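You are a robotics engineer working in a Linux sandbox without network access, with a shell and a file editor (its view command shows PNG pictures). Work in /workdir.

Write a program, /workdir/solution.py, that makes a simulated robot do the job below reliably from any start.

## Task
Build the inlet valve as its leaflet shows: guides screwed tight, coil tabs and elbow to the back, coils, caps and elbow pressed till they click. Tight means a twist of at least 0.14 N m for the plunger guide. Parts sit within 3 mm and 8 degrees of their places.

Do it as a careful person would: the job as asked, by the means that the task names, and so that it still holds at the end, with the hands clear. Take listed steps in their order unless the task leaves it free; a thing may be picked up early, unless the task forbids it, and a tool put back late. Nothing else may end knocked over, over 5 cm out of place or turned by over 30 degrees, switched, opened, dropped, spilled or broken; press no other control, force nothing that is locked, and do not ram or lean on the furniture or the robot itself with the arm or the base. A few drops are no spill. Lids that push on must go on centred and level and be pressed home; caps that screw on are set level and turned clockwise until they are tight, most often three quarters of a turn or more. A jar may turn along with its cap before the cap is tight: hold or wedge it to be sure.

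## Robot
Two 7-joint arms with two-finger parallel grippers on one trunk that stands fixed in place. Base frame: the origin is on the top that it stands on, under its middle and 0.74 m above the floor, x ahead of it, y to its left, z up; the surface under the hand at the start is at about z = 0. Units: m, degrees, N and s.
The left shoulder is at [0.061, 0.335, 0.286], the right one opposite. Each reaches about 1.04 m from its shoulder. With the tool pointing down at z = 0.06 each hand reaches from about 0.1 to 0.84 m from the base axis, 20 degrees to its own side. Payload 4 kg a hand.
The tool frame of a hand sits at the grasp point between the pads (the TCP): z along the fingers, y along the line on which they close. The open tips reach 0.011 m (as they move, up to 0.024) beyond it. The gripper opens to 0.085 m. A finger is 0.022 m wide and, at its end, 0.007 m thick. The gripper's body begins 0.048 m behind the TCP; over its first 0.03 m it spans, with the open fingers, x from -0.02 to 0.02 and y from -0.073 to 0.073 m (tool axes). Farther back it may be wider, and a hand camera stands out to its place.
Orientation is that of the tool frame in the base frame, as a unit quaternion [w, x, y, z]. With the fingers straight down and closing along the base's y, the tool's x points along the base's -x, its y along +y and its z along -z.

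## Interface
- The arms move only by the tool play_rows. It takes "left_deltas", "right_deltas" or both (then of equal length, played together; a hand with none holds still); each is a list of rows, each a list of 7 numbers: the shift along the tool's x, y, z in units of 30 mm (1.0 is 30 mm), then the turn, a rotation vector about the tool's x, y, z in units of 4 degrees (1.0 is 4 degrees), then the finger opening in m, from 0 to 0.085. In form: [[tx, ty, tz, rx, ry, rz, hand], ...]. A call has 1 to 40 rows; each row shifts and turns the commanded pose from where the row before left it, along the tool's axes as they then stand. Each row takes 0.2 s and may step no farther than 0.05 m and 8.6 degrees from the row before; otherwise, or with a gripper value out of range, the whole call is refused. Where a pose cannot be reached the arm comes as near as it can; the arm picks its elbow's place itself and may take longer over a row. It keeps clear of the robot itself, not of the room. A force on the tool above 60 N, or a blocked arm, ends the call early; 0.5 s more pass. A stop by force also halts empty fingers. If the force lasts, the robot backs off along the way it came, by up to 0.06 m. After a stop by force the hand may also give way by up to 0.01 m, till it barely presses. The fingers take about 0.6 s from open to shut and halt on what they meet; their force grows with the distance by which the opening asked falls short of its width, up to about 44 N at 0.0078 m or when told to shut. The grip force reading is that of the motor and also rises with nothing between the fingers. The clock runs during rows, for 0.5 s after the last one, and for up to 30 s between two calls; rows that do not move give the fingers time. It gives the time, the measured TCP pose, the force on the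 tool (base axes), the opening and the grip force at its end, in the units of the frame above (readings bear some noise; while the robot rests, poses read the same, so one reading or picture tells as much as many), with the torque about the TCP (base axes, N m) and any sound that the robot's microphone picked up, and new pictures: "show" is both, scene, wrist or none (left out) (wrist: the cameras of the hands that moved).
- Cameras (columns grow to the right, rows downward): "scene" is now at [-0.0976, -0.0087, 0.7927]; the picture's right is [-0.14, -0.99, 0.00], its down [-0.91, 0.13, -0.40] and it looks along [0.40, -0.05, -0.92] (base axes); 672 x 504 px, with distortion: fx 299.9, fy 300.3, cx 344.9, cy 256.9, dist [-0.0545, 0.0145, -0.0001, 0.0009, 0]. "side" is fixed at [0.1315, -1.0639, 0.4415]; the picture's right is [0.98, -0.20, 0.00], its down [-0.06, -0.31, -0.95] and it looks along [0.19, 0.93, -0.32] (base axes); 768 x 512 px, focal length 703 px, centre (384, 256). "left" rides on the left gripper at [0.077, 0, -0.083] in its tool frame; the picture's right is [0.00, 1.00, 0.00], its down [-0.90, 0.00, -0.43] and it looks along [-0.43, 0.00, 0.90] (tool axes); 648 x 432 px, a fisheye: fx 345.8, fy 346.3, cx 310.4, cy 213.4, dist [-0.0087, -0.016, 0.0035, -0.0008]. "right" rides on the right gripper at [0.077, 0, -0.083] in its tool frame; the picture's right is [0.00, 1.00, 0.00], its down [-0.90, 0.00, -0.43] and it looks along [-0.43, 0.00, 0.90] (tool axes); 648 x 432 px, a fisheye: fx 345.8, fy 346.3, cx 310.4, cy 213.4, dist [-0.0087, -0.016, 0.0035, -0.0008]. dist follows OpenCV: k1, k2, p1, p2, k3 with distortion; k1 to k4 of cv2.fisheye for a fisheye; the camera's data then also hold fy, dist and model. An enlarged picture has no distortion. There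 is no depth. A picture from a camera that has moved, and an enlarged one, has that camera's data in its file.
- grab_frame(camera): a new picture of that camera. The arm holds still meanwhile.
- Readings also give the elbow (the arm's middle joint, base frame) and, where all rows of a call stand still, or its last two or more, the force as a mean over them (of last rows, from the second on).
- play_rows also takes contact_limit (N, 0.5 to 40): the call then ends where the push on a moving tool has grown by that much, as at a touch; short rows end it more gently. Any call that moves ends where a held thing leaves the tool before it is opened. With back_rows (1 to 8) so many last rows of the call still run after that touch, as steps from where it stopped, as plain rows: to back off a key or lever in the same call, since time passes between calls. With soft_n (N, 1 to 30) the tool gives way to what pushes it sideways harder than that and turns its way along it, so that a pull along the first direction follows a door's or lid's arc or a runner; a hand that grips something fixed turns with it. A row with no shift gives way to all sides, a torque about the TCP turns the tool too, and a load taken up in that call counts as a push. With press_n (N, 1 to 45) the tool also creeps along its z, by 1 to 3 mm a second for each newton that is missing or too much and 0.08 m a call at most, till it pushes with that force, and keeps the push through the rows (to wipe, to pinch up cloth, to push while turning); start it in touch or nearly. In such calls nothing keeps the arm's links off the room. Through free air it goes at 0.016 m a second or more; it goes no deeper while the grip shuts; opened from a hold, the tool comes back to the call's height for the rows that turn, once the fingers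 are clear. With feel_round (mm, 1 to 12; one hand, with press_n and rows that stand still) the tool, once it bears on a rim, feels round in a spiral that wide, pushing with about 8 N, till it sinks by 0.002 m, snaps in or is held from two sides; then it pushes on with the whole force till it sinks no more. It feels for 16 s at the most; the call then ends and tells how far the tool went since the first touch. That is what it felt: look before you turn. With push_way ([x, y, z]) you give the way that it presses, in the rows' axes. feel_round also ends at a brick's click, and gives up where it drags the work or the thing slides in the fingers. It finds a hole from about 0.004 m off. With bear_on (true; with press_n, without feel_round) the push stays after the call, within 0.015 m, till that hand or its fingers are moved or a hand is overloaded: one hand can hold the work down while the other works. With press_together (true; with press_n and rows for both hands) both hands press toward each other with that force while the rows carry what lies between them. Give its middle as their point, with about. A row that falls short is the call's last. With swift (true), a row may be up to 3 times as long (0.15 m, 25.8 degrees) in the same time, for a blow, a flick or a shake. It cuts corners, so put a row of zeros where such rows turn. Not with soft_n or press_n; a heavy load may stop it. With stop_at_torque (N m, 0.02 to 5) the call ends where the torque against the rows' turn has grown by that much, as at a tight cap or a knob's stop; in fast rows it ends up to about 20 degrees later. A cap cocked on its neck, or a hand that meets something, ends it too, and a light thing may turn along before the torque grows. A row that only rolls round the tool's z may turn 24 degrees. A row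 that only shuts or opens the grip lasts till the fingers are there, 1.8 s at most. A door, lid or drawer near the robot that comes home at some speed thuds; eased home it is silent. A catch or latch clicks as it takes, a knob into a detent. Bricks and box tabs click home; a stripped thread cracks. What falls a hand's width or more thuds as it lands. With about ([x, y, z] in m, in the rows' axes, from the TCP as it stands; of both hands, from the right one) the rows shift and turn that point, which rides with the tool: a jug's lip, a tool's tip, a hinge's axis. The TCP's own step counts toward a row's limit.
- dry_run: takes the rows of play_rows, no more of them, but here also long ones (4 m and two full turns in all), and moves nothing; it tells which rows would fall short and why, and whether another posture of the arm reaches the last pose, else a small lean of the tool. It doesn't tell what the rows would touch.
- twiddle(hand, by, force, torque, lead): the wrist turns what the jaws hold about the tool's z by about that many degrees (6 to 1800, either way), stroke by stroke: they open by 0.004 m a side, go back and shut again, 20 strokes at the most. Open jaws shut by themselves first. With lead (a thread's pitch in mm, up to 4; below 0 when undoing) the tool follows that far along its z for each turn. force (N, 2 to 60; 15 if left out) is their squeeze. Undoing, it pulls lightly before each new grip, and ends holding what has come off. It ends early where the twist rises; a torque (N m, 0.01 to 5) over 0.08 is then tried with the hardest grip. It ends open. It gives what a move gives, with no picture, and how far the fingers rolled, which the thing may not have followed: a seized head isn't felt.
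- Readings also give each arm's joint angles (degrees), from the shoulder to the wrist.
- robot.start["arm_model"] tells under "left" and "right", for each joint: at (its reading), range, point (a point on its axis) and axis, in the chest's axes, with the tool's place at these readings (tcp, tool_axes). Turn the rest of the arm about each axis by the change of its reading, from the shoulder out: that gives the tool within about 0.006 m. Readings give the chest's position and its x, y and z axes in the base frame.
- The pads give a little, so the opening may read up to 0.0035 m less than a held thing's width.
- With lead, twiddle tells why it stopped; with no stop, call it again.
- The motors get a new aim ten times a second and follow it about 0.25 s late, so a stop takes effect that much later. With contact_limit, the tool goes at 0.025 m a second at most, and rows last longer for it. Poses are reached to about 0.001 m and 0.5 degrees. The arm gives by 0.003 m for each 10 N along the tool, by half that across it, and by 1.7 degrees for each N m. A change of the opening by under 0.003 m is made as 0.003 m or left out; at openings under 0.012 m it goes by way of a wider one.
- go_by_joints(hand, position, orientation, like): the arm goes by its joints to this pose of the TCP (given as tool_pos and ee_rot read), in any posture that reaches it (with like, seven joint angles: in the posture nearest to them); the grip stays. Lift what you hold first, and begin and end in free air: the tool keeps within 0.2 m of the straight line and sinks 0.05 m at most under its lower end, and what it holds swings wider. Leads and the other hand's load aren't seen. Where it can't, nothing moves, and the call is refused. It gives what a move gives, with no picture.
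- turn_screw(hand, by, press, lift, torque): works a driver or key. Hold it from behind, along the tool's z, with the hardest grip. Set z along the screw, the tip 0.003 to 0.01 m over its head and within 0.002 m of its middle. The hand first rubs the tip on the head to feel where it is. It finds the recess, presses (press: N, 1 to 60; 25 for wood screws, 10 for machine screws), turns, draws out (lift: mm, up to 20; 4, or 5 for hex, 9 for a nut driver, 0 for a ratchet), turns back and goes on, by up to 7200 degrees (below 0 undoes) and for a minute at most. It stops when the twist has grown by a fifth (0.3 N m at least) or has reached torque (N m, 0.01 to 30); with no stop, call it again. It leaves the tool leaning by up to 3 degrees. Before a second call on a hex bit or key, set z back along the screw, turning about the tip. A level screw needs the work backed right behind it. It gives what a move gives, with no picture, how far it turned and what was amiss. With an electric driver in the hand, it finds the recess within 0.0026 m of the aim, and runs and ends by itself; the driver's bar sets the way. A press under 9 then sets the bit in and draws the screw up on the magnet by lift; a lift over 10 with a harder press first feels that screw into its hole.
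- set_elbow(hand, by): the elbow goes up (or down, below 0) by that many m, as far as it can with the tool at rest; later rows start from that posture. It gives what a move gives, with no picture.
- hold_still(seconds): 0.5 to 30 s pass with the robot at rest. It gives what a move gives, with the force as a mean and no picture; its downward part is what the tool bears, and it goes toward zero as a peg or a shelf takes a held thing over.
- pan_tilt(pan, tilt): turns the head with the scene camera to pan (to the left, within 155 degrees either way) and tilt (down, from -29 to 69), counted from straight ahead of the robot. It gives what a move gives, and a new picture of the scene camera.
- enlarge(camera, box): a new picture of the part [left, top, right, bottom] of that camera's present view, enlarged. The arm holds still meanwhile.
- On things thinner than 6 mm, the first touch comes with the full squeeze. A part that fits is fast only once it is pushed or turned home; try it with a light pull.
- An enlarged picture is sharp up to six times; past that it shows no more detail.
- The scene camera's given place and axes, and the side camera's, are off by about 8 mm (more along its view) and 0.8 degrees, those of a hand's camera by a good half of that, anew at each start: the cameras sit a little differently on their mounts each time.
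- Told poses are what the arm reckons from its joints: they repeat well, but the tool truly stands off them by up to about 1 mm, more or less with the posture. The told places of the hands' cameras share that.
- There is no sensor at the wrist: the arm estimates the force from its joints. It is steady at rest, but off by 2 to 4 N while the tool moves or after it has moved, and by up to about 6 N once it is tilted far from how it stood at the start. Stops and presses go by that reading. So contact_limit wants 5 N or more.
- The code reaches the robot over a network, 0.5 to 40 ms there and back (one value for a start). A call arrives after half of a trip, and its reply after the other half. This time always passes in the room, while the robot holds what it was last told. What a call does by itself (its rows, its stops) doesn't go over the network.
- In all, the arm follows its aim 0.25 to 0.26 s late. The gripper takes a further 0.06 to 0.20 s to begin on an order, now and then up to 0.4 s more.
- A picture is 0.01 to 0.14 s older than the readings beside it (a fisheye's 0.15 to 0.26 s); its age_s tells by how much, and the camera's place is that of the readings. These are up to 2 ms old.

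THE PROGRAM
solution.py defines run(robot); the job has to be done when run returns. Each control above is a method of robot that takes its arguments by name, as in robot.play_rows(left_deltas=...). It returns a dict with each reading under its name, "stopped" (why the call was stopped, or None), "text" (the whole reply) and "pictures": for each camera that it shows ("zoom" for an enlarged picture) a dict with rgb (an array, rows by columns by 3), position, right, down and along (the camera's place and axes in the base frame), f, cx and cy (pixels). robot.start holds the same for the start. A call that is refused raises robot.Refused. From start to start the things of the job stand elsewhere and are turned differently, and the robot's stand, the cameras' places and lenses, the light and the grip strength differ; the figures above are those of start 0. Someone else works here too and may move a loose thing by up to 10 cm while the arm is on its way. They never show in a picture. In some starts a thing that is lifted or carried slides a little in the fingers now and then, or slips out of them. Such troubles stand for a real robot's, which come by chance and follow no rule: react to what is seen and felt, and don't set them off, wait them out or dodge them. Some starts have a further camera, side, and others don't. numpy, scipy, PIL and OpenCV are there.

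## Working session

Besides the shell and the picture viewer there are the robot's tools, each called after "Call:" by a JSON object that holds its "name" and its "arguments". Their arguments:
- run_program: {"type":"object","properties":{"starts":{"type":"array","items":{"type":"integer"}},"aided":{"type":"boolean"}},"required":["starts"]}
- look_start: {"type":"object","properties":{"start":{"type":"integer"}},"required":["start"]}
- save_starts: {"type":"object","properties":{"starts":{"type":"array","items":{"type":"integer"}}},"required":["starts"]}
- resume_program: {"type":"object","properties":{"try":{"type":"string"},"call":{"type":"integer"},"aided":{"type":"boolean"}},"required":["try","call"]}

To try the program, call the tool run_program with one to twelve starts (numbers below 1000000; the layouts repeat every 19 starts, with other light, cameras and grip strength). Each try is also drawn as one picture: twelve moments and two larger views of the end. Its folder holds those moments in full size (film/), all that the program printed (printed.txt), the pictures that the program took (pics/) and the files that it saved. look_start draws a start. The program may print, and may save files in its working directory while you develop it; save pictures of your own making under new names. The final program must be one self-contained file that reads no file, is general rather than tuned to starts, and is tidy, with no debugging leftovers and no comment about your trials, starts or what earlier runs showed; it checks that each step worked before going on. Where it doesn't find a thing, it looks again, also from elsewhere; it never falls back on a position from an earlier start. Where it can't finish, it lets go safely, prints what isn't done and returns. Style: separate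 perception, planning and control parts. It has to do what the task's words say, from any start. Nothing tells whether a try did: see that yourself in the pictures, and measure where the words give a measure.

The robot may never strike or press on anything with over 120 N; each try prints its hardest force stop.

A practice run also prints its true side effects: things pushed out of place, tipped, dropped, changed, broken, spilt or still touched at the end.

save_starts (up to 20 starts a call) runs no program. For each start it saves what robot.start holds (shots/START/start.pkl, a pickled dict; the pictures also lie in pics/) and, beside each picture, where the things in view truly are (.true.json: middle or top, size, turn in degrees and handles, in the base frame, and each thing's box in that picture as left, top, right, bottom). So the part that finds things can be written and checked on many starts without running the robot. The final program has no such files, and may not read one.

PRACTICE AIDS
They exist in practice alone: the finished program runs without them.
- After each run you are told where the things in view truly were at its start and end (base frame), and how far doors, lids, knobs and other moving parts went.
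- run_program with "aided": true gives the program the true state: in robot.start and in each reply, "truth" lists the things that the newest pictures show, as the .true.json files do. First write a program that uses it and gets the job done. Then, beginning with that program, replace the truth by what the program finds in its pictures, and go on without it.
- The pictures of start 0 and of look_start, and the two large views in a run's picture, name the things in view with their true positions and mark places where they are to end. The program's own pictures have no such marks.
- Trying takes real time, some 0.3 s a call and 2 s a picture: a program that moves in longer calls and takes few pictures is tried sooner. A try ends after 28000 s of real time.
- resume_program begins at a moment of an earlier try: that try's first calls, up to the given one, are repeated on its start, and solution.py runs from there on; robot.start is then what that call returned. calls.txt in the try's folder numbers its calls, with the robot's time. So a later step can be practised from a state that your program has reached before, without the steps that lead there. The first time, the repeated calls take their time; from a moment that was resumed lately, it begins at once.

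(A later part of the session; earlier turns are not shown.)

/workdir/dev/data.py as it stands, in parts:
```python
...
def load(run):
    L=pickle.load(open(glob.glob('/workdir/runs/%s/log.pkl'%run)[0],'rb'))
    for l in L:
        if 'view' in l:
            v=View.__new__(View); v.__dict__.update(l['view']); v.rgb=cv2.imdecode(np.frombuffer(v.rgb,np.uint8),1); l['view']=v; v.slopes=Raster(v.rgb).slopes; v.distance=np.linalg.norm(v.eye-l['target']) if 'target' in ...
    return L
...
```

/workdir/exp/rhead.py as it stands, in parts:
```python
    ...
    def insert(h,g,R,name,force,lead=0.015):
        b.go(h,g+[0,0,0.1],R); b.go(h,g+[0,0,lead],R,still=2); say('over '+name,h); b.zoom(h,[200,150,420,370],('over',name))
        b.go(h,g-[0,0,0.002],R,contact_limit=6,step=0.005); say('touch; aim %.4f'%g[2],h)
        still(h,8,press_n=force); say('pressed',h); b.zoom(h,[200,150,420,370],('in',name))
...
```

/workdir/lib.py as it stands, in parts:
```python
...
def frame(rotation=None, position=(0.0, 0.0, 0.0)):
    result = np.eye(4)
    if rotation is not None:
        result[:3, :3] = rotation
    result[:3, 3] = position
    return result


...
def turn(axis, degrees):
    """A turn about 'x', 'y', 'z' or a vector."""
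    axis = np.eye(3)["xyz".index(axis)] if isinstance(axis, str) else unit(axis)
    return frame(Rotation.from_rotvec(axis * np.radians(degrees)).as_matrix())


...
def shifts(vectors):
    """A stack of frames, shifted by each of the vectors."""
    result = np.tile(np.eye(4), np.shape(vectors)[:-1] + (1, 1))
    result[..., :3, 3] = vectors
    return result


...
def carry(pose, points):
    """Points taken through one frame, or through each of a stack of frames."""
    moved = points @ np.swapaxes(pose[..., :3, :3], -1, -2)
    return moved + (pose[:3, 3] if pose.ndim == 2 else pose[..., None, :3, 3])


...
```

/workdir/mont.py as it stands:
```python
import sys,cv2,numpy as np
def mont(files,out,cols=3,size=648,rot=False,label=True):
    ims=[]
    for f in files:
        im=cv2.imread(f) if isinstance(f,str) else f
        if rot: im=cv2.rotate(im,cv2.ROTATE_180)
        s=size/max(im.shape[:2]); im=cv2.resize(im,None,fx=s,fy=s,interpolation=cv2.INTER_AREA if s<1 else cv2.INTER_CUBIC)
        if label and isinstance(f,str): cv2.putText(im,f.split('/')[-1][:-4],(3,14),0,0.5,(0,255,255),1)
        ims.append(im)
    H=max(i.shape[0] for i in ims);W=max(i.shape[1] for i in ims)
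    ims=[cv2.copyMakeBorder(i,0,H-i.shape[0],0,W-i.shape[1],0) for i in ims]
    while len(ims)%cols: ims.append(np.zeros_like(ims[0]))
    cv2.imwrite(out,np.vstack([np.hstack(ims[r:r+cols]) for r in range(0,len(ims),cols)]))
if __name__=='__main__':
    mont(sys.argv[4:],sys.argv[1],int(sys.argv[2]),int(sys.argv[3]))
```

```bash
cd /workdir && cat src/i_* src/j_*; cat dev/rec.py; cat dev/ed.py
```

```text
class Fitter:
    """Takes parts, puts them down, sets them in and fastens them. Each method checks its own work."""

    def __init__(self, scout):
        self.scout = scout
        self.random = np.random.default_rng(0)
        self.unrest = 0.0       # how much chance goes into plans, so that a failed one is not repeated
        self.last_place = None  # where a part was last handled

    @property
    def bench(self):
        return self.scout.bench

    def dice(self, count):
        return self.unrest * self.random.random(count)

    def take(self, plan, original):
        arm, thing = self.scout.use(plan.arm), plan.thing
        self.last_place = thing.middle
        tool = thing.pose @ plan.grip
        top = carry(thing.pose, np.vstack(thing.kind.model.lattices))[:, 2].max()
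        height = max(top + 8 * MM - hand_cloud(plan.opening).lowest(tool), 25 * MM)
        arm.opening = plan.opening
        arm.travel(self.bench, raised(tool, height), tool)
        view = arm.picture(self.bench, thing.middle, thing.radius + 20 * MM)
        view = view.behind(*self.bench.blinds(thing.middle, thing.radius))
        seen = fit_thing(thing, [view], (3, 2, 1), SLIDING)
        if seen.support < max(0.22, 0.55 * thing.support) or np.linalg.norm(seen.middle - thing.middle) > 4 * MM:
            raise Setback(f"the {thing.kind.name} is not where it was")
        tool = seen.pose @ plan.grip
        arm.settle(raised(tool, height))
        if arm.lower(tool) > 2.5 * MM:
            raise Setback(f"the hand met something on its way down to the {thing.kind.name}")
        width = arm.grip(plan.width - (2.5 * MM if thing.kind.delicate else 9 * MM))
        self.bench.loose.remove(original)
        if not -4.5 * MM < width - plan.width < 1.5 * MM:
            arm.let_go(plan.opening)
            raise Setback(f"the fingers did not shut well on the {thing.kind.name}")
        arm.load, arm.held_width = Thing(thing.kind, inverse(plan.grip)), plan.width
        if arm.rise(height)["stopped"]:
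            raise Setback(f"the {thing.kind.name} did not come up")

    def track_load(self, arm, view):
        load = follow_load(arm.load, view)
        if load is None:
            raise Setback(f"the {arm.load.kind.name} cannot be made out in the fingers")
        arm.load = load

    def hover(self, plan, goal_for, height, sight):
        """Brings the load over its goal, as pictures show both; returns the tool pose for the goal.

        goal_for() is the load's goal by the latest knowledge, and sight(view) adds to that.
        """
        arm = plan.arm
        tool = goal_for() @ inverse(arm.load.pose)
        for _ in range(4):
            arm.travel(self.bench, raised(tool, height), tool)
            middle = carry(arm.pose, arm.load.middle)
            view = arm.picture(self.bench, middle - height / 2 * UP, 45 * MM + height / 3)
            self.track_load(arm, view)
            sight(view.behind((arm.load.kind.model, arm.pose @ arm.load.pose)))
            tool = goal_for() @ inverse(arm.load.pose)
            if hand_cloud(plan.width).clearance(tool[None], self.bench.obstacles(arm.side))[0] < -1.5 * MM:
                raise Setback(f"the {arm.load.kind.name} has slid too far in the fingers")
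            if arm.is_at(raised(tool, height), 3 * MM, 3):
                arm.settle(raised(tool, height))
                return tool
        raise Setback(f"the {arm.load.kind.name} does not keep still in the fingers")

    def put_down(self, plan):
        arm, kind = plan.arm, plan.thing.kind
        resting = Thing(kind, plan.goal)

        def check_spot(view):
            for thing in glimpse(view, self.bench):
                if thing.sure and np.linalg.norm(thing.middle - resting.middle) < thing.radius + resting.radius + 0.01:
                    self.scout.note([thing])
                    raise Setback(f"something lies where the {kind.name} was to go")

        tool = self.hover(plan, lambda: plan.goal, 25 * MM, check_spot)
        self.last_place = resting.middle
        if arm.lower(raised(tool, -0.5 * MM)) > 4 * MM:
            raise Setback(f"the {kind.name} met something on its way down")
        arm.let_go(plan.release)
        arm.rise(2 * resting.radius)
        self.bench.loose.append(resting)

    def set_in(self, plan, step):
        arm, spun = plan.arm, inverse(self.bench.valve.pose) @ plan.goal
        self.last_place = plan.goal[:3, 3]
        self.scout.forget_sounds()
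        for _ in range(3):
            tool = self.hover(plan, lambda: self.bench.valve.pose @ spun, step.clear + 8 * MM,
                              self.scout.track_valve)
            arm.lower(raised(tool, -1 * MM), step.entry + 4 * MM)
            if arm.pose[2, 3] - tool[2, 3] > step.proud:
                arm.press(9, 4, feel_round=3)
            if self.scout.heard_click() or self.sits_in(arm, step):
                arm.let_go(plan.release)
                arm.rise(step.kind.height + 5 * MM)
                return
            arm.rise(tool[2, 3] + step.clear + 8 * MM - arm.pose[2, 3])
        raise Setback(f"the {step} does not go in")

    def sits_in(self, arm, step):
        """Whether the part, still in the fingers, is in its place as far as it goes with a light push."""
        view = arm.picture(self.bench, carry(arm.pose, arm.load.middle), 50 * MM)
        self.scout.track_valve(view.behind((step.kind.model, arm.pose @ arm.load.pose)))
        self.track_load(arm, view.behind(self.bench.valve.body))
        return Misfit.of(step, self.bench.valve, arm.pose @ arm.load.pose).engaged(step)

    def reach_over(self, step, height, opening, swing=0, headings=range(0, 360, 5)):
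        """Brings upright fingers over a fitted part; returns the arm and its pose with the tips at that height."""
        valve = dataclasses.replace(self.bench.valve, kind=valve_with(self.scout.others(step)))
        arm, chosen = plan_upright(self.scout.arms, dataclasses.replace(self.bench, valve=valve), step, height, opening,
                                   self.dice, headings, swing)
        above = step.kind.height + step.proud + 8 * MM - height + 5 * MM * (step.kind in COILS.values())
        self.scout.use(arm).opening = opening
        arm.travel(self.bench, raised(upright_pose(valve, step, height, opening, chosen), above))
        self.scout.track_valve(arm.picture(self.bench, carry(valve.pose, step.home[:3, 3]), 60 * MM))
        tool = upright_pose(self.bench.valve, step, height, opening, chosen)
        arm.settle(raised(tool, above))
        return arm, tool

    def straddle(self, step, *where, **how):
        """Brings upright fingers down on both sides of a fitted part."""
        arm, tool = self.reach_over(step, *where, **how)
        if arm.lower(tool) > 3 * MM:
            raise Setback(f"the fingers met the {step} on their way down")
        return arm, tool

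    def turn_true(self, step, misfit):
        """Takes the part by its sides where it sits, and turns it to face the back."""
        width = step.kind.side_width
        arm, tool = self.straddle(step, step.kind.height + misfit.height - 15 * MM, width + 12 * MM,
                                  swing=misfit.turned, headings=(misfit.turned, misfit.turned + 180))
        arm.grip(width - 5 * MM)
        arm.play(arm.moves([arm.pose @ turn("z", misfit.turned)], swing=3) + [np.zeros(6)])
        arm.grip(width + 12 * MM)
        arm.rise(35 * MM)

    def press(self, step, forces):
        """Presses on the part's top with the finger tips, ever harder, until it clicks."""
        arm, tool = self.reach_over(step, step.kind.height, step.kind.press_opening)
        if arm.lower(raised(tool, -1 * MM), step.proud + 3 * MM) > step.proud + 4 * MM:
            raise Setback(f"the fingers met the {step} too high up")
        for force in forces:
            arm.press(min(force, 45))
            if force > 45:
                arm.follow([raised(arm.pose, (45 - force) * ARM_GIVE)], MM)
            if self.scout.heard_click():
                break
        arm.rise(30 * MM)

    def screw_home(self, step):
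        """Spins the guide down by its stem."""
        stem = step.kind.holds[0].width
        arm, tool = self.straddle(step, 34 * MM, stem + 9 * MM, swing=90)
        arm.grip(stem - 3 * MM)
        arm.play(np.tile([0, 0, 0, 0, 0, np.radians(7.5)], (12, 1)), press_n=6, stop_at_torque=0.3)
        for _ in range(5):
            reply = arm.call("twiddle", hand=arm.side, by=1260, force=20, torque=0.15, lead=THREAD_PITCH / MM)
            arm.opening = float(arm.reading("width"))
            if reply["stopped"] and abs(reply["fingers rolled"]) < 200 or arm.pose[2, 3] < tool[2, 3] - 8 * MM:
                break
        arm.grip(stem + 12 * MM)
        arm.rise(40 * MM)

    def tighten(self, step):
        """Turns the guide by its nut until the twist, read as the fingers let go, is well over what is asked."""
        nut = step.kind.holds[1].width
        arm, tool = self.straddle(step, 7.5 * MM, nut + 8 * MM, swing=20)
        twists, tight = [], False
        while len(twists) < 10 and not tight:
            arm.settle(tool)
            arm.grip(nut - 5.5 * MM)
            arm.play(np.tile([0, 0, 0, 0, 0, np.radians(2.5)], (8, 1)))
            held = arm.reading("wrist_torque")[2]
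            arm.grip(nut + 8 * MM)
            twists.append(held - arm.reading("wrist_torque")[2])
            tight = len(twists) > 2 and np.median(twists[-3:]) > 1.7 * TIGHT
        arm.rise(60 * MM)
        if not tight:
            raise Setback(f"the {step} is not tight")

    def clear_hands(self):
        """After a setback: lifts the hands, and lays what they hold on the board."""
        for arm in self.scout.arms:
            if not arm.parked:
                arm.rise(np.clip(0.12 - arm.cloud.lowest(arm.pose), 0, 70 * MM))
            if arm.load:
                self.last_place = carry(arm.pose, arm.load.middle)
                if arm.reading("grasp_force") > 8:
                    self.lay_aside(arm)
                arm.let_go(arm.held_width + 16 * MM)
                arm.rise(np.clip(0.1 - arm.cloud.lowest(arm.pose), 0, 70 * MM))

    def lay_aside(self, arm):
        spots, costs = free_spots(self.bench, Thing(arm.load.kind, arm.pose @ arm.load.pose))
        poses = (shifts(spots + 0.09 * UP)[:, None] @ turns("z", range(0, 360, 30)) @ TOOL_DOWN).reshape(-1, 4, 4)
        costs = np.repeat(costs, 12) + arm.kinematics.strain(poses) + self.dice(len(poses))
        costs[arm.cloud.clearance(raised(poses, -40 * MM), self.bench.obstacles(arm.side)[1:]) < 5 * MM] += 10
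        arm.travel(self.bench, poses[costs.argmin()])
        arm.lower(raised(arm.pose, BOARD_TOP + 2 * MM - hand_cloud(arm.gap).lowest(arm.pose)), 45 * MM)
        self.last_place = arm.pose[:3, 3]


# ======================================================================================
# The job: the leaflet's steps in their order, each checked before the next
# ======================================================================================

class Job:
    ATTEMPTS = 8

    def __init__(self, robot):
        self.scout = Scout(robot)
        self.fitter = Fitter(self.scout)
        self.done = set()

    def persist(self, action, *arguments):
        """Repeats an action after each setback, with the hands cleared in between."""
        for attempt in range(self.ATTEMPTS):
            self.fitter.unrest = min(0.6 * attempt, 2.0)
            try:
                return action(attempt, *arguments)
            except Setback as setback:
                print(f"Setback: {setback}.")
                with contextlib.suppress(Setback):
                    if self.scout.bench:
                        self.fitter.clear_hands()
        raise Setback("too many setbacks")

    def run(self):
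        self.persist(lambda attempt: self.scout.get_bearings())
        for step in LEAFLET:
            self.persist(self.do, step)
            for doubted in self.scout.doubted:
                self.persist(self.do, doubted)

    def do(self, attempt, step):
        """Does what a step still needs."""
        scout, fitter = self.scout, self.fitter
        self.done.discard(step)
        misfit = scout.review(step) if attempt or step in scout.fitted else None
        if step not in scout.fitted:
            self.bring(step, attempt)
            scout.set_fitted([*scout.fitted, step])
        elif not step.fastening and not misfit.at_home:
            fitter.press(step, [6])
        if not step.kind.round:
            self.align(step)
        if step.fastening == "click":
            fitter.press(step, (18, 30, 45, 55))
            if not scout.heard_click() and attempt < 2:
                raise Setback(f"the {step} did not click")
        elif step.fastening == "screw":
            fitter.screw_home(step)
            fitter.tighten(step)
        misfit = scout.review(step)
        if not misfit or not misfit.at_home:
            raise Setback(f"the {step} is not at home")
        self.done.add(step)

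    def align(self, step):
        for _ in range(4):
            misfit = self.scout.review(step)
            if misfit is None:
                raise Setback(f"the {step} is not in its place")
            if abs(misfit.turned) < 3:
                return
            self.fitter.turn_true(step, misfit)
        raise Setback(f"the {step} does not come to face the back")

    def bring(self, step, attempt):
        """Finds a part, moves it until it is handy, and sets it in."""
        scout, fitter = self.scout, self.fitter
        for moves in range(5):
            thing = self.find(step, attempt)
            plan = plan_next(scout.arms, scout.bench, thing, step, fitter.dice, 2 + moves)
            if plan is None:
                raise Setback(f"there is no way to take the {thing.kind.name}")
            fitter.take(plan, thing)
            if plan.final:
                return fitter.set_in(plan, step)
            fitter.put_down(plan)
        raise Setback(f"the {step.kind.name} cannot be made handy")

    def find(self, step, attempt):
        """A part for the step, freshly seen from close by."""
        scout, kind = self.scout, step.kind
        near = self.fitter.last_place
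        for count in range(4):
            known = [thing for thing in scout.bench.loose if thing.kind is kind]
            if known:
                thing = known[-1 - attempt % len(known)]
                near = thing.middle
                found = [other for other in scout.inspect(thing) if other.kind is kind]
                if found:
                    return min(found, key=lambda other: np.linalg.norm(other.middle - near))
            scout.search(kind, near, count)
        raise Setback(f"no {kind.name} is to be seen")

    def finish(self):
        with contextlib.suppress(Setback):
            if self.scout.bench:
                self.fitter.clear_hands()
                self.scout.use(None)
        missing = [str(step) for step in LEAFLET if step not in self.done]
        print("Not done: " + ", ".join(missing) if missing else "The valve is built.")


def run(robot):
    job = Job(robot)
    try:
        job.run()
    except Setback as setback:
        print(f"Giving up: {setback}.")
    finally:
        job.finish()


# ---- development only ----
import pickle, time, traceback, resource
np.set_printoptions(precision=2, suppress=True, linewidth=200)
ELB = []
LOG, TXT, NOW = [], open('log.txt', 'w'), dict(t=0.0, n=0, truth=None)
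def say(*a): print('%6.1f %4.0f' % (NOW['t'], time.process_time()), *a, file=TXT, flush=True)
def mm(x): return np.round(np.array(x) * 1000, 1)
def mv(a, b): return (move_between(a, b) * [1e3, 1e3, 1e3, 57.3, 57.3, 57.3]).round(1)
def tell(t): return 'None' if t is None else '%s@%s tilt %.0f hd %.0f sup %.2f sh %.2f' % (t.kind.name, mm(t.middle), t.tilt, heading(t.pose), t.support, t.share)
def wrap(owner, name, after=None, before=None):
    old = owner[name] if isinstance(owner, dict) else getattr(owner, name)
    def new(*a, **k):
        if before: before(*a, **k)
        r = old(*a, **k)
        if after: after(r, *a, **k)
        return r
    owner.__setitem__(name, new) if isinstance(owner, dict) else setattr(owner, name, new)
def on_call(r, arm, control, **k):
    NOW['t'] = r.get('t', NOW['t']); NOW['n'] += 1; NOW['truth'] = r.get('truth', NOW['truth'])
    opts = {a: b for a, b in k.items() if a not in ('left_deltas', 'right_deltas', 'hand', 'push_way', 'box', 'camera', 'position', 'orientation', 'like')}
    if control == 'play_rows' and len(k[arm.side + '_deltas']) > 2:
        ELB.append((arm.side, NOW.get('J' + arm.side), np.array(k[arm.side + '_deltas'], np.float32), arm.joints, arm.reading('elbow')))
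        top = arm.kinematics.shoulder[2] + arm.kinematics.upper * np.cos(np.radians(arm.kinematics.postures(arm.pose)[0, 1]))
        if top - arm.reading('elbow')[2] > .06: say('  ELBOW', arm.side, mm(arm.reading('elbow')), 'top', mm(top), arm.joints)
    NOW['J' + arm.side] = arm.joints
    if control == 'dry_run':
        NOW['n'] -= 0
        if r.get(arm.side + ' hand would fall short'): say('  dry', str(r.get(arm.side + ' hand would fall short')).split('(row')[-1][:28], 'J', arm.joints.round())
    elif control == 'set_elbow': pass
    elif opts or r.get('stopped') or r.get('heard') or control == 'go_by_joints':
        say('  #%d' % NOW['n'], arm.side[0], control, opts, mm(arm.pose[:3, 3]), 'F', arm.reading('ft_force'), 'Tz', arm.reading('wrist_torque')[2], 'w', mm(arm.reading('width')), 'g', arm.reading('grasp_force'), 'STOP ' + r['stopped'][:70] if r.get('stopped') else '', 'HEARD %s' % r['heard'] if r.get('heard') else '', 'rolled %s' % r['fingers rolled'] if 'fingers rolled' in r else '')
def on_picture(view, arm, bench, target, radius):
    v = dict(view.__dict__); v['rgb'] = cv2.imencode('.jpg', np.ascontiguousarray(view.rgb), [1, 95, cv2.IMWRITE_JPEG_SAMPLING_FACTOR, 0x111111])[1].tobytes(); v['blinds'] = []; del v['slopes']
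    view.index = len(LOG)
    LOG.append(dict(side=arm.side, view=v, truth=arm.readings.get('truth'), gap=arm.gap, target=target, board=bench.board, valve=bench.valve and bench.valve.pose, t=NOW['t'], fitted=[LEAFLET.index(s) for s in NOW['job'].scout.fitted], load=arm.load and (LOOSE_KINDS.index(arm.load.kind), arm.load.pose), fits=[]))
def mark(views, *things):
    for v in views: LOG[v.index]['fits'] += [(LOOSE_KINDS.index(t.kind), t.pose) for t in things if t]
    return 'v%s' % [v.index for v in views]
def true_near(t):
    T = [x for x in NOW['truth'] or [] if t.kind.name.split()[-1] in x['name'] and x['name'] != 'plunger guide' * (t.kind is PLUNGER)]
    x = min(T, key=lambda x: np.linalg.norm(t.middle - x['centre']), default=None)
    return '' if x is None else 'TRUE %s tilt %s yaw %s' % (mm(x['centre']), x['tilt'], x['yaw'])
G = globals()
wrap(Arm, 'call', on_call); wrap(Arm, 'picture', on_picture)
wrap(Arm, 'grip', lambda r, arm, o: say('  grip', mm(o), '->', mm(r), 'g', arm.reading('grasp_force'), 'F', arm.reading('ft_force'), 'Tz', arm.reading('wrist_torque')[2]))
wrap(Job, 'run', before=lambda job: NOW.update(job=job))
wrap(Job, 'do', before=lambda job, a, step: say('=== DO', step, 'attempt', a, 'call', NOW['n'], 'MB', resource.getrusage(0).ru_maxrss // 1000))
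def on_setback(e, m):
    say('!!! SETBACK', m, 'call', NOW['n'])
    b = NOW['job'].scout.bench
    if b: STATES.append(dict(m=m, n=NOW['n'], board=b.board, valve=b.valve and b.valve.pose, fitted=[LEAFLET.index(s) for s in NOW['job'].scout.fitted], loose=[(LOOSE_KINDS.index(t.kind), t.pose) for t in b.loose], readings={k: v for k, v in NOW['job'].scout.arms[0].readings.items() if k != 'pictures'}, goal=NOW.get('goal'), arms=[(a.opening, a.held_width, a.load and (LOOSE_KINDS.index(a.load.kind), a.load.pose)) for a in NOW['job'].scout.arms]))
STATES = []
wrap(Setback, '__init__', before=on_setback)
wrap(Arm, 'travel', before=lambda arm, b, g, *a: NOW.update(goal=(arm.side, g)))
wrap(G, 'calibrate', lambda r, views, v: say('calibrate', r and mv(np.eye(4), r[0]), r and tell(r[1])))
wrap(G, 'study', lambda r, views, b, e: say('study', mark(views, *r), '; '.join(tell(t) for t in r if t.kind not in HOLDERS)))
wrap(G, 'glimpse', lambda r, view, b: mark([view], *r))
wrap(Scout, 'take_stock', lambda r, s, v: say('stock', 'wanting', {k.name: s.wanting(k) for k in LOOSE_KINDS if k not in HOLDERS and s.wanting(k)}))
wrap(G, 'plan_next', lambda p, *a: say('plan', p and '%s final %s lean %.0f/%.0f open %s/%s cost %.1f goal %s grip %s' % (p.arm.side, p.final, lean(p.thing.pose @ p.grip), lean(p.goal @ p.grip), mm(p.opening), mm(p.release), p.cost, mm(p.goal[:3, 3]), mm(p.grip[:3, 3])), p and true_near(p.thing)))
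def true_off(t, R):
    T = [x for x in NOW['truth'] or [] if t.kind.name.split()[-1] in x['name'] and x['name'] != 'plunger guide' * (t.kind is PLUNGER)]
    p = t.kind.model.skin(2 * MM)[0]; c = carry(t.pose, (p.min(0) + p.max(0)) / 2)
    x = min(T, key=lambda x: np.linalg.norm(c - x['centre']), default=None)
    return '' if x is None else 'true-it %s tilt %s/%.0f' % (mm((x['centre'] - c) @ R), x['tilt'], t.tilt)
wrap(G, 'follow_valve', lambda r, v, view: say('  valve', mark([view]), r and mv(v.pose, r.pose)[[0, 1, 2, 5]], r and round(r.support, 2)))
wrap(G, 'follow_load', lambda r, l, view: say('  load', mark([view], r and Thing(r.kind, view.tool @ r.pose)), r and mm(r.middle - l.middle), r and round(apart(l.pose, r.pose)[1]), r and round(r.support, 2), true_off(Thing(l.kind, view.tool @ (r or l).pose), view.tool[:3, :3])))
wrap(Misfit, '__init__', lambda r, m, *a: say('  misfit', mm(a[:2]), np.round(a[2:], 1)))
wrap(G, 'seated_part', lambda r, s, v, o, views: say('  seated', mark(views, r), tell(r), true_near(r or Thing(s.kind, v.pose @ s.home))))
wrap(G, 'seems_gone', lambda r, s, *a: r and say('  DOUBT', s))
wrap(G, 'fit_thing', lambda r, t, views, reaches, loose, *a: reaches == (3, 2, 1) and loose is SLIDING and len(views) == 1 and say('  hoverfit', mark(views, r), mm(r.middle - t.middle), round(r.support, 2), 'was', round(t.support, 2)))
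real_run = run
def run(robot):
    try: real_run(robot)
    except Exception: say(traceback.format_exc()); print("EXC")
    finally: say('END', [(t['name'][-9:], t['centre'], t['tilt'], t['yaw']) for t in NOW['truth'] or []]); pickle.dump(LOG, open('log.pkl', 'wb')); pickle.dump(STATES, open('states.pkl', 'wb')); pickle.dump(ELB, open('elb.pkl', 'wb'))
def sub(p,a,b):
    import glob
    p=glob.glob('/workdir/src/%s*'%p)[0] if '/' not in p else '/workdir/'+p
    s=open(p).read(); assert s.count(a)==1,(p,s.count(a),a); open(p,'w').write(s.replace(a,b))
```

```bash
cd /workdir && cat dev/x_hop.py; cat dev/t_route.py; cat dev/t_plan.py; cat dev/studies.py; cat dev/data.py; cat runs/025*/printed.txt | head -60
```

```text
import time, pickle
np.set_printoptions(precision=1, suppress=True, linewidth=200)
def run(robot):
    readings = dict(robot.start)
    arms = [Arm(robot, side, readings) for side in OUTWARD]
    for arm in arms: arm.unwind()
    out = open('log.txt', 'w'); rng = np.random.default_rng(1); DRY = []
    def hop(arm, angles):
        goal = arm.kinematics.pose(angles); t0, r0, before = readings['t'], time.time(), arm.joints * arm.kinematics.signs
        try:
            r = arm.call("go_by_joints", hand=arm.side, position=goal[:3, 3].tolist(), orientation=np.roll(Rotation.from_matrix(goal[:3, :3]).as_quat(), 1).tolist(), like=(angles * arm.kinematics.signs).tolist())
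            print(arm.side, 'move', np.abs(angles - before).max().round(), 't %.1f real %.1f' % (readings['t'] - t0, time.time() - r0), 'want', angles.round(), 'err', arm.joints * arm.kinematics.signs - angles, 'pose %.1f %.2f' % (apart(arm.pose, goal)[0] * 1e3, apart(arm.pose, goal)[1]), r['stopped'] or '', file=out, flush=True)
            return r
        except Setback as e: print(arm.side, 'REFUSED', e, angles.round(), file=out, flush=True)
    for arm in arms:
        K = arm.kinematics
        for n in range(10):
            while True:
                goal = shift(rng.uniform(.2, .38), rng.uniform(-.15, .3) * OUTWARD[arm.side], .2) @ turn('z', rng.uniform(0, 360)) @ turn('y', rng.uniform(0, 65)) @ turn('z', rng.uniform(0, 360)) @ TOOL_DOWN
                if K.strain(goal) < 1.5 and arm.cloud.clearance(goal[None], [(ROBOT[arm.side], np.eye(4)), (ROOM, shift(.341))])[0] > .012: break
            first = K.posture_near(arm.pose, arm.joints); last = K.postures_after(first, goal)[0]
            count = 1 + int(np.abs(last - first).max() / 45)
            for s in np.linspace(0, 1, count + 1)[1:]:
                a = first + s * (last - first); p = K.pose(a)
                p = raised(p, max(.2 - p[2, 3], 0)); a = K.posture_near(p, a * K.signs)
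                r = hop(arm, a)
        if arm is arms[0]: print(r['text'], file=out)
        arm.unwind()
    for arm in arms:
        K, s = arm.kinematics, OUTWARD[arm.side]
        hop(arm, K.postures(shift(.3, -.1 * s, .2) @ TOOL_DOWN)[0])
        for n in range(260):
            while True:
                goal = shift(rng.uniform(.1, .3), rng.uniform(-.45, .2) * s, rng.uniform(.03, .18)) @ turn('z', rng.uniform(0, 360)) @ turn('y', rng.uniform(0, 50)) @ turn('z', rng.uniform(-180, 180)) @ TOOL_DOWN
                if K.awkwardness(K.posture_near(goal, arm.joints)) < 2 and hand_cloud(.04).clearance(goal[None], [(ROBOT[arm.side], np.eye(4))])[0] > -.01: break
            arm.opening = .04
            r = arm.call('dry_run', **arm.rows(arm.moves([goal], 1.0, 180)))
            DRY.append((arm.side, goal, r.get(arm.side + ' hand would fall short'), r['text'], arm.joints))
        arm.unwind()
    pickle.dump(DRY, open('dry.pkl', 'wb'))
import sys; sys.path.insert(0,'dev')
from data import *
class R: pass
rb=R(); rb.start=pickle.load(open('shots/0/start.pkl','rb')); rd=dict(rb.start)
arm=Arm(rb,'left',rd); K=arm.kinematics
bench=Bench(shift(.341,0)); bench.valve=Thing(valve_with(tuple(LEAFLET[:7])),shift(.271,0,.011))
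rng=np.random.default_rng(0); P=[]
while len(P)<300:
    p=shift(rng.uniform(.1,.47),rng.uniform(-.3,.4),rng.uniform(.06,.12))@turn('z',rng.uniform(0,360))@turn('y',rng.uniform(0,70))@turn('z',rng.choice([0,180]))@TOOL_DOWN
    if K.strain(p)<1.5 and arm.cloud.clearance(p[None],bench.obstacles('left'))[0]>.003: P.append(p)
import lib
t=time.time(); fails=0; bad=0; lens=[]; used=[]
orig=lib.crossings
def cr(*a):
    for i,w in enumerate(orig(*a)): cr.i=i; yield w
lib.crossings=cr
for a,b in zip(P,P[1:]):
    rd['left_tool_pos']=a[:3,3]; rd['left_ee_rot']=np.roll(Rotation.from_matrix(a[:3,:3]).as_quat(),1); q=K.postures(a); rd['left_joint angles']=q[K.awkwardness(q).argmin()]*K.signs
    for n,w in enumerate(routes(arm,bench,b)):
        if np.isfinite(K.strain(np.array(w))).all(): lens.append(len(arm.moves(w))); used.append((n,cr.i)); break
    else: fails+=1
from collections import Counter
print(fails,np.percentile(lens,(50,90,100)),Counter(used).most_common(),(time.time()-t)/300)
import sys; sys.path.insert(0,'dev')
from data import *
class R: pass
KINDS=[VALVE,ELBOW,*COILS.values(),*CAPS.values(),SCREEN,*HOLDERS,GUIDE,DIAPHRAGM,PLUNGER]
rows=pickle.load(open('dev/spots.pkl','rb'))
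rb=R(); rb.start=pickle.load(open('shots/0/start.pkl','rb')); rd=dict(rb.start)
arms=[Arm(rb,s,rd) for s in ('left','right')]
def desc(p,th): return '%s%.0f/%.0f%s c%.1f'%(p.arm.side[0],lean(p.thing.pose@p.grip),lean(p.goal@p.grip),'' if p.opening-p.width>.012 else ' o%.0f'%((p.opening-p.width)*1e3),p.cost)
for r in sys.argv[1:] or RUNS:
    T=load(r)[0]['truth']; b=[t for t in T if 'board' in t['name']][0]['centre']; bench=Bench(shift(b[0],b[1])); bench.valve=Thing(VALVE,true_pose([t for t in T if t['name']=='valve body'][0]))
    for t in T:
        if t['name'] in NAMES and t['name']!='valve body':
            c=[x for x in rows if x['run']==r and x['ok'] and x['tc']==t['centre'] and x['kind']!='holder']
            bench.loose.append(Thing(NAMES[t['name']],true_pose(t) if t['tilt']==0 else max(c,key=lambda x:x['sup']*x['score'])['pose']))
    for h,k in (((.019,.139),0),((-.114,-.123),1),((-.052,.186),0)): bench.loose.append(Thing(HOLDERS[k],shift(b[0]+h[0],b[1]+h[1],.011)))
    out=[]; t0=time.time(); dice=np.zeros
    for i,step in enumerate(LEAFLET):
        bench.valve.kind=valve_with(tuple(LEAFLET[:i])); th=[t for t in bench.loose if t.kind is step.kind][0]; s=step.kind.name[:6]+'(%.0f) '%th.tilt
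        for k in range(4):
            p=plan_next(arms,bench,th,step,dice,2+k)
            if not p: s+='FAIL %s'%th.middle.round(3); break
            if p.final: s+=desc(p,th); break
            s+='stage '+desc(p,th)+' -> '; th.pose=p.goal if abs(Thing(th.kind,p.goal).tilt-35)>1 else shift(*p.goal[:2,3],.011)
        bench.loose.remove(th)
        if not p or p.cost>3.2 or s.count('stage')>(th.kind is GUIDE) or lean(th.pose@p.grip)>4 or any(float(x.split()[0])>6.5 for x in s.split(' c')[1:] if x[0].isdigit()): out.append(s)
    print(r,round(time.time()-t0,1),' | '.join(out))
"""features of all study candidates in logged runs -> dev/studies_<n>.pkl"""
import sys,re,os; sys.path.insert(0,'dev')
from data import *
import lib
def clutter(thing, view, blur=0.35*MM):
    points, normals, _ = thing.kind.model.skin(1.5*MM)
    eye = carry(inverse(thing.pose), view.eye); n = unit(normals)
    keep = (np.sum(n*unit(eye-points),1) > .4) & (np.abs(n[:,2]) < .3)
    keep[keep] = ~thing.kind.model.hides(points[keep], eye)
    lines = view.project(carry(thing.pose, thing.kind.model.lines(eye)[0]))
    P = carry(thing.pose, points[keep]); P = P[view.unblocked(P)]; px = view.project(P)
    scale = view.focal/np.linalg.norm(view.eye-thing.middle)
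    far = np.linalg.norm(px[:,None]-lines,axis=-1).min(1) > 1.3*MM*scale if len(px) else np.zeros(0,bool)
    if far.sum()<5: return 0.
    px=px[far]; way = unit(view.project(P[far]+1e-4*thing.pose[:3,2])-px)
    off, st = view.edges_across(px, way, 3)
    return st.max(1).mean()
def pairs(run):
    txt=open('runs/%s/log.txt'%run).read()
    return [tuple(map(int,m)) for m in re.findall(r'study v\[(\d+), (\d+)\]',txt)]
if __name__=='__main__':
  out=[]
  for run in sys.argv[2:]:
    L=load(run); seen=[]
    for a,b in pairs(run):
        l=L[a]; 
        if sum(np.linalg.norm(l['target']-s)<.01 for s in seen)>=3: continue
        seen.append(l['target'])
        views=[L[a]['view'],L[b]['view']]; bench=Bench(l['board'],Thing(valve_with(tuple(LEAFLET[k] for k in l['fitted'])),l['valve']))
        T={tuple(t['centre']):t for t in (L[a]['truth'] or [])+(L[b]['truth'] or []) if t['name'] in NAMES and t['name']!='valve body'}.values()
        all_clues=[clues_in(v,bench) for v in views]
        guesses=[t for c in all_clues for t in spot(c,bench,LOOSE_KINDS) if all(share_shown(v,t)>.7 for v in views)]
        extra=[Thing(PLUNGER,true_pose(t)) for t in T if t['name']=='steel plunger' and t['tilt']==0 and np.linalg.norm(np.array(t['centre'])[:2]-l['valve'][:2,3])>.06]
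        extra=[t for t in extra if all(share_shown(v,t)>.7 for v in views)]
        landmarks=[t for t in best_of(guesses) if t.sure]+[bench.valve]
        for g in guesses+extra:
            if g.kind in HOLDERS: continue
            blinds=[o.body for o in landmarks if not o.clashes(g)]
            st,partial=g.tilt<1,[v.behind(*blinds) for v in views]
            th=max((fit_thing(s,partial,(3,2,1),SLIDING if st else TUMBLING) for s in (likely_headings(g,all_clues)[:2] if st else [g])),key=lambda t:t.support)
            th.score,th.share=np.mean([c.weigh(th) for c in all_clues],axis=0)
            sup=[Sighting(v,th.kind.model,inverse(v.pose)@th.pose,1*MM) for v in partial]; sup=[s.support(np.zeros(len(s.points))) for s in sup]
            d=min([np.linalg.norm(box_centre(th)-t['centre']) for t in T if NAMES[t['name']] is th.kind]+[1])
            other=min([np.linalg.norm(box_centre(th)-t['centre']) for t in T]+[1])
            out.append(dict(run=run,v=(a,b),kind=th.kind.name,pose=th.pose,tilt=th.tilt,sup=sup,share=th.share,gap=bench.gap_under(th.kind,th.pose),clutter=[clutter(th,v) for v in partial],d=d,other=other,extra=g in extra,clash=th.clashes(bench.valve),mid=th.middle))
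    print(run,len(out),flush=True)
  pickle.dump(out,open('dev/studies_%s.pkl'%sys.argv[1],'wb'))
import sys,pickle,glob,time; sys.path.insert(0,'/workdir')
from lib import *
from mont import mont
np.set_printoptions(precision=4,suppress=True,linewidth=170)
def load(run):
    L=pickle.load(open(glob.glob('/workdir/runs/%s/log.pkl'%run)[0],'rb'))
    for l in L:
        if 'view' in l:
            v=View.__new__(View); v.__dict__.update(l['view']); v.rgb=cv2.imdecode(np.frombuffer(v.rgb,np.uint8),1); l['view']=v; v.slopes=Raster(v.rgb).slopes; v.distance=np.linalg.norm(v.eye-l['target']) if 'target' in l else .3; v.blinds=[(hand_shape(round(l.get('gap',.085)/MM))[0],v.tool)]
    return L
def bgr(v): return np.ascontiguousarray(v.rgb[...,::-1])
def draw(im,v,model,pose,col=(0,255,255),scale=1):
    p,_=model.lines(carry(inverse(pose),v.pose[:3,3]))
    for x,y in (v.project(carry(pose,p))+.5)*scale-.5: cv2.circle(im,(int(round(x*4)),int(round(y*4))),2,col,-1,cv2.LINE_AA,2)
    return im
MOUNT=pickle.load(open('/workdir/dev/mount.pkl','rb'))
RUNS=sorted({k[0] for k in MOUNT})
def loadc(run):
    L=load(run)
    for l in L:
        if 'view' in l: l['view'].pose=l['view'].mounted(MOUNT[run,l['side']])
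    return L
def rect(v,x0,x1,y0,y1,z,cell):
    g=np.stack(np.broadcast_arrays(np.arange(x1,x0,-cell)[:,None],np.arange(y1,y0,-cell),z),-1)
    return cv2.remap(bgr(v),v.project(g).astype(np.float32),None,cv2.INTER_LINEAR)
NAMES={'valve diaphragm':DIAPHRAGM,'steel plunger':PLUNGER,'filter screen':SCREEN,'plunger guide':GUIDE,'red coil':COILS['red'],'blue coil':COILS['blue'],'red dust cap':CAPS['red'],'blue dust cap':CAPS['blue'],'outlet elbow':ELBOW,'valve body':VALVE}
def true_pose(t):
    """pose from the truth, where it can be told (else None)"""
    k=NAMES[t['name']]; c=np.array(t['centre'])
    if k is VALVE: return shift(c[0],c[1],0.011)@turn('z',t['yaw']+90)
    if t['tilt']==0:
        R=turn('z',t['yaw']+90); off=np.array([0.007 if 'coil' in t['name'] else 0,0,k.height/2])
        p=shifts(c)@R@shifts(-off); p[2,3]=t['foot_top_z'][0]; return p
    if k is GUIDE: return shifts(c)@turn('z',t['yaw'])@turn('y',t['tilt'])@shift(z=-k.height/2)
def box_centre(th):
    p=th.kind.model.skin(2*MM)[0]; return carry(th.pose,(p.min(0)+p.max(0))/2)
```

```bash
cd /workdir && python3 - <<'E'
import sys; sys.path.insert(0,'dev')
from data import *
st=pickle.load(open('shots/0/start.pkl','rb'))
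for side in ('left','right'):
    model=st['arm_model'][side]; chest=frame(np.array(st["chest axes"]).T, st["chest position"])
    move, points, axes = chest, [], []
    for at, point, axis in zip(model["at"], np.array(model["point"]), np.array(model["axis"])):
        points.append(carry(move, point)); axes.append(move[:3, :3] @ axis)
        move = move @ shifts(point) @ turn(axis, -at) @ shifts(-point)
    print(np.hstack([points,axes]))
E
cat runs/025*/log.txt | head -40
```

```text
[[ 0.0598  0.3301  0.1575  0.      0.     -1.    ]
 [ 0.0598  0.3355  0.2858 -0.0004  1.      0.    ]
 [ 0.0597  0.3419  0.4962 -0.      0.0001  1.    ]
 [ 0.0597  0.3355  0.7065 -0.0004  1.      0.    ]
 [ 0.0597  0.3291  0.915  -0.     -0.      0.9999]
 [ 0.0597  0.3289  1.021  -0.0004  1.      0.0001]
 [ 0.0597  0.3288  1.1885 -0.     -0.      1.    ]]
[[ 0.06   -0.3299  0.1575  0.      0.      1.    ]
 [ 0.06   -0.3353  0.2858 -0.0005  1.      0.    ]
 [ 0.06   -0.3416  0.4962 -0.     -0.     -1.    ]
 [ 0.06   -0.3352  0.7065 -0.0005  1.     -0.    ]
 [ 0.0599 -0.3289  0.9149  0.0001  0.0001 -1.    ]
 [ 0.06   -0.3287  1.0209 -0.0006  1.0001 -0.    ]
 [ 0.0599 -0.3285  1.1883 -0.0001  0.     -1.    ]]
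left move 24.0 t 2.0 real 1.2 want [ 24.  19.   0.  92. -13.  95.  76.] err [-0.3 -0.   0.5  0.3 -0.1  0.   0.2] pose 0.9 0.21 
left move 24.0 t 1.9 real 1.1 want [ 22.  39.   0. 109. -26.  90.  52.] err [ 0.2  0.  -0.1  0.1 -0.  -0.1  0.1] pose 0.3 0.25 
left move 39.0 t 2.6 real 1.4 want [  5.  32.   0. 106. -19.  86.  14.] err [-0.4  0.1  0.6 -0.1 -0.1  0.2  0.2] pose 0.7 0.15 
left move 37.0 t 2.6 real 1.5 want [-13.  27.  -0. 103. -11.  81. -23.] err [-0.4  0.1  0.8 -0.  -0.4  0.2  0.6] pose 0.4 0.24 
left move 37.0 t 2.6 real 1.2 want [-31.  23.  -0. 101.  -4.  73. -59.] err [-0.6  0.2  1.  -0.1 -0.5  0.1  0.8] pose 0.8 0.39 
left move 37.0 t 2.5 real 1.5 want [-49.  22.  -0. 101.   2.  61. -95.] err [-1.   0.1  1.4 -0.2 -0.4  0.3  0.6] pose 0.4 0.15 
left move 38.0 t 2.6 real 1.4 want [ -66.   21.   -0.  103.   10.   45. -132.] err [-0.   0.   0.   0.   0.  -0.1  0.1] pose 0.5 0.21 
left move 39.0 t 2.7 real 1.7 want [-60.  19.  -0. 106.   6.  45. -93.] err [ 0.7  0.1 -1.  -0.4  0.6  0.4 -0.7] pose 0.8 0.22 
left move 40.0 t 2.7 real 1.4 want [-54.  17.  -0. 109.   2.  45. -54.] err [ 1.5 -0.  -1.9  0.   0.8  0.1 -0.6] pose 0.7 0.30 
left move 40.0 t 2.6 real 1.8 want [-47.  14.  -0. 112.  -2.  45. -15.] err [ 0.8  0.1 -0.9 -0.2  0.3  0.3 -0.4] pose 0.5 0.19 
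left move 40.0 t 2.7 real 1.4 want [-41.  12.  -0. 115.  -7.  45.  25.] err [ 3.3  0.2 -3.7 -0.1  1.   0.  -0.8] pose 0.3 0.16 
left move 40.0 t 2.7 real 1.7 want [-35.  10.  -0. 119. -11.  45.  64.] err [ 4.5  0.2 -5.1 -0.2  1.3 -0.  -1.3] pose 0.3 0.16 
left move 36.0 t 2.6 real 1.4 want [-42.  15.  -0. 111.  -2.  49.  26.] err [ 0.7  0.  -0.8 -0.   0.4  0.2 -0.2] pose 0.2 0.21 
left move 37.0 t 2.6 real 1.7 want [-50.  19.  -0. 104.   7.  52. -11.] err [-1.1 -0.   1.4  0.  -0.7 -0.   0.5] pose 0.2 0.24 
left move 38.0 t 2.6 real 1.4 want [-57.  24.  -0.  98.  16.  56. -48.] err [-0.8 -0.1  0.8  0.1 -0.2 -0.2  0.2] pose 0.3 0.21 
left move 38.0 t 2.6 real 1.6 want [-65.  30.  -0.  92.  25.  58. -85.] err [-0.6  0.1  0.7 -0.1 -0.5  0.1  0.5] pose 0.5 0.12 
left move 38.0 t 2.6 real 1.3 want [ -72.   35.   -0.   85.   35.   60. -123.] err [-0.9 -0.2  1.6  0.1 -1.2 -0.7  1.2] pose 0.4 0.32 
left move 30.0 t 2.2 real 1.4 want [-61.  23.  -0. 101.  31.  55. -92.] err [ 0.2 -0.1 -0.3  0.3  0.3 -0.1 -0.4] pose 0.3 0.26 
left move 31.0 t 2.3 real 1.1 want [-50.  12.  -0. 117.  27.  50. -61.] err [ 0.8 -0.1 -0.8  0.  -0.1  0.   0.1] pose 0.7 0.38 
left move 31.0 t 2.2 real 1.1 want [-39.  -0.  -0. 132.  23.  45. -30.] err [-0.7 -0.   0.8  0.  -0.1  0.2  0.3] pose 0.6 0.14 
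left move 26.0 t 2.1 real 1.3 want [-45.   9.  -0. 120.  15.  54. -56.] err [ 1.2  0.2 -1.5 -0.2  0.3  0.2 -0.5] pose 0.4 0.13 
left move 25.0 t 2.0 real 0.9 want [-52.  17.  -0. 108.   6.  62. -82.] err [ 1.   0.  -1.4 -0.1  0.5  0.1 -0.8] pose 0.4 0.26 
left move 42.0 t 2.8 real 1.3 want [-35.  18.  -0. 109.  -5.  69. -41.] err [ 1.2  0.  -1.4  0.   0.3 -0.  -0.5] pose 0.6 0.20 
left move 41.0 t 2.7 real 1.9 want [-18.  20.  -0. 112. -16.  73.   0.] err [ 1.2 -0.  -1.6 -0.   0.5 -0.1 -0.7] pose 0.8 0.14 
left move 42.0 t 2.8 real 1.5 want [ -1.  23.  -0. 116. -28.  74.  42.] err [ 0.1  0.  -0.2 -0.   0.2 -0.1 -0.3] pose 0.2 0.17 
left move 44.0 t 2.9 real 1.7 want [ 16.  28.   0. 120. -41.  75.  85.] err [ 1.7 -0.1 -2.2  0.   0.6 -0.8 -0.8] pose 0.4 0.11 
left move 35.0 t 2.6 real 1.3 want [-13.  31.  -0. 113. -17.  86.  49.] err [ 1.9  0.1 -2.6 -0.   0.6 -0.4 -1.1] pose 0.5 0.09 
left move 33.0 t 2.4 real 1.5 want [-42.  37.  -0. 107.   6.  93.  15.] err [ 1.1  0.3 -1.6 -0.2  0.4  0.2 -0.7] pose 0.5 0.38 
left move 28.0 t 2.2 real 1.1 want [-47.  31.  -0. 102.   0.  89. -14.] err [ 0.3  0.  -0.5  0.1  0.  -0.2 -0.3] pose 0.8 0.04 
left move 29.0 t 2.2 real 1.1 want [-51.  27.  -0.  98.  -6.  81. -43.] err [-0.7  0.1  0.7 -0.  -0.1  0.1  0.2] pose 0.4 0.28 
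left move 35.0 t 2.4 real 1.6 want [-47.  31.  -0.  99.  -7.  87. -77.] err [ 0.1  0.1  0.   0.1 -0.2 -0.   0. ] pose 0.8 0.32 
left move 34.0 t 2.4 real 1.2 want [ -43.   34.   -0.   99.   -8.   91. -112.] err [-0.7  0.   1.4  0.2 -0.5  0.   0.9] pose 0.5 0.27 
left move 35.0 t 2.4 real 1.3 want [ -39.   38.   -0.  100.   -8.   95. -146.] err [-1.1 -0.1  1.7  0.2 -0.5 -0.   1.2] pose 1.0 0.26 
t: 89.0
left_tool_pos: [0.2037, 0.1536, 0.1995]
left_ee_rot: [-0.45, 0.515, 0.728, -0.049]
left_ft_force: [0.7, 1.8, -2.7]
left_wrist_torque: [0.32, 0.12, 0.22]
left_width: 0.0853
left_grasp_force: 0.1
```

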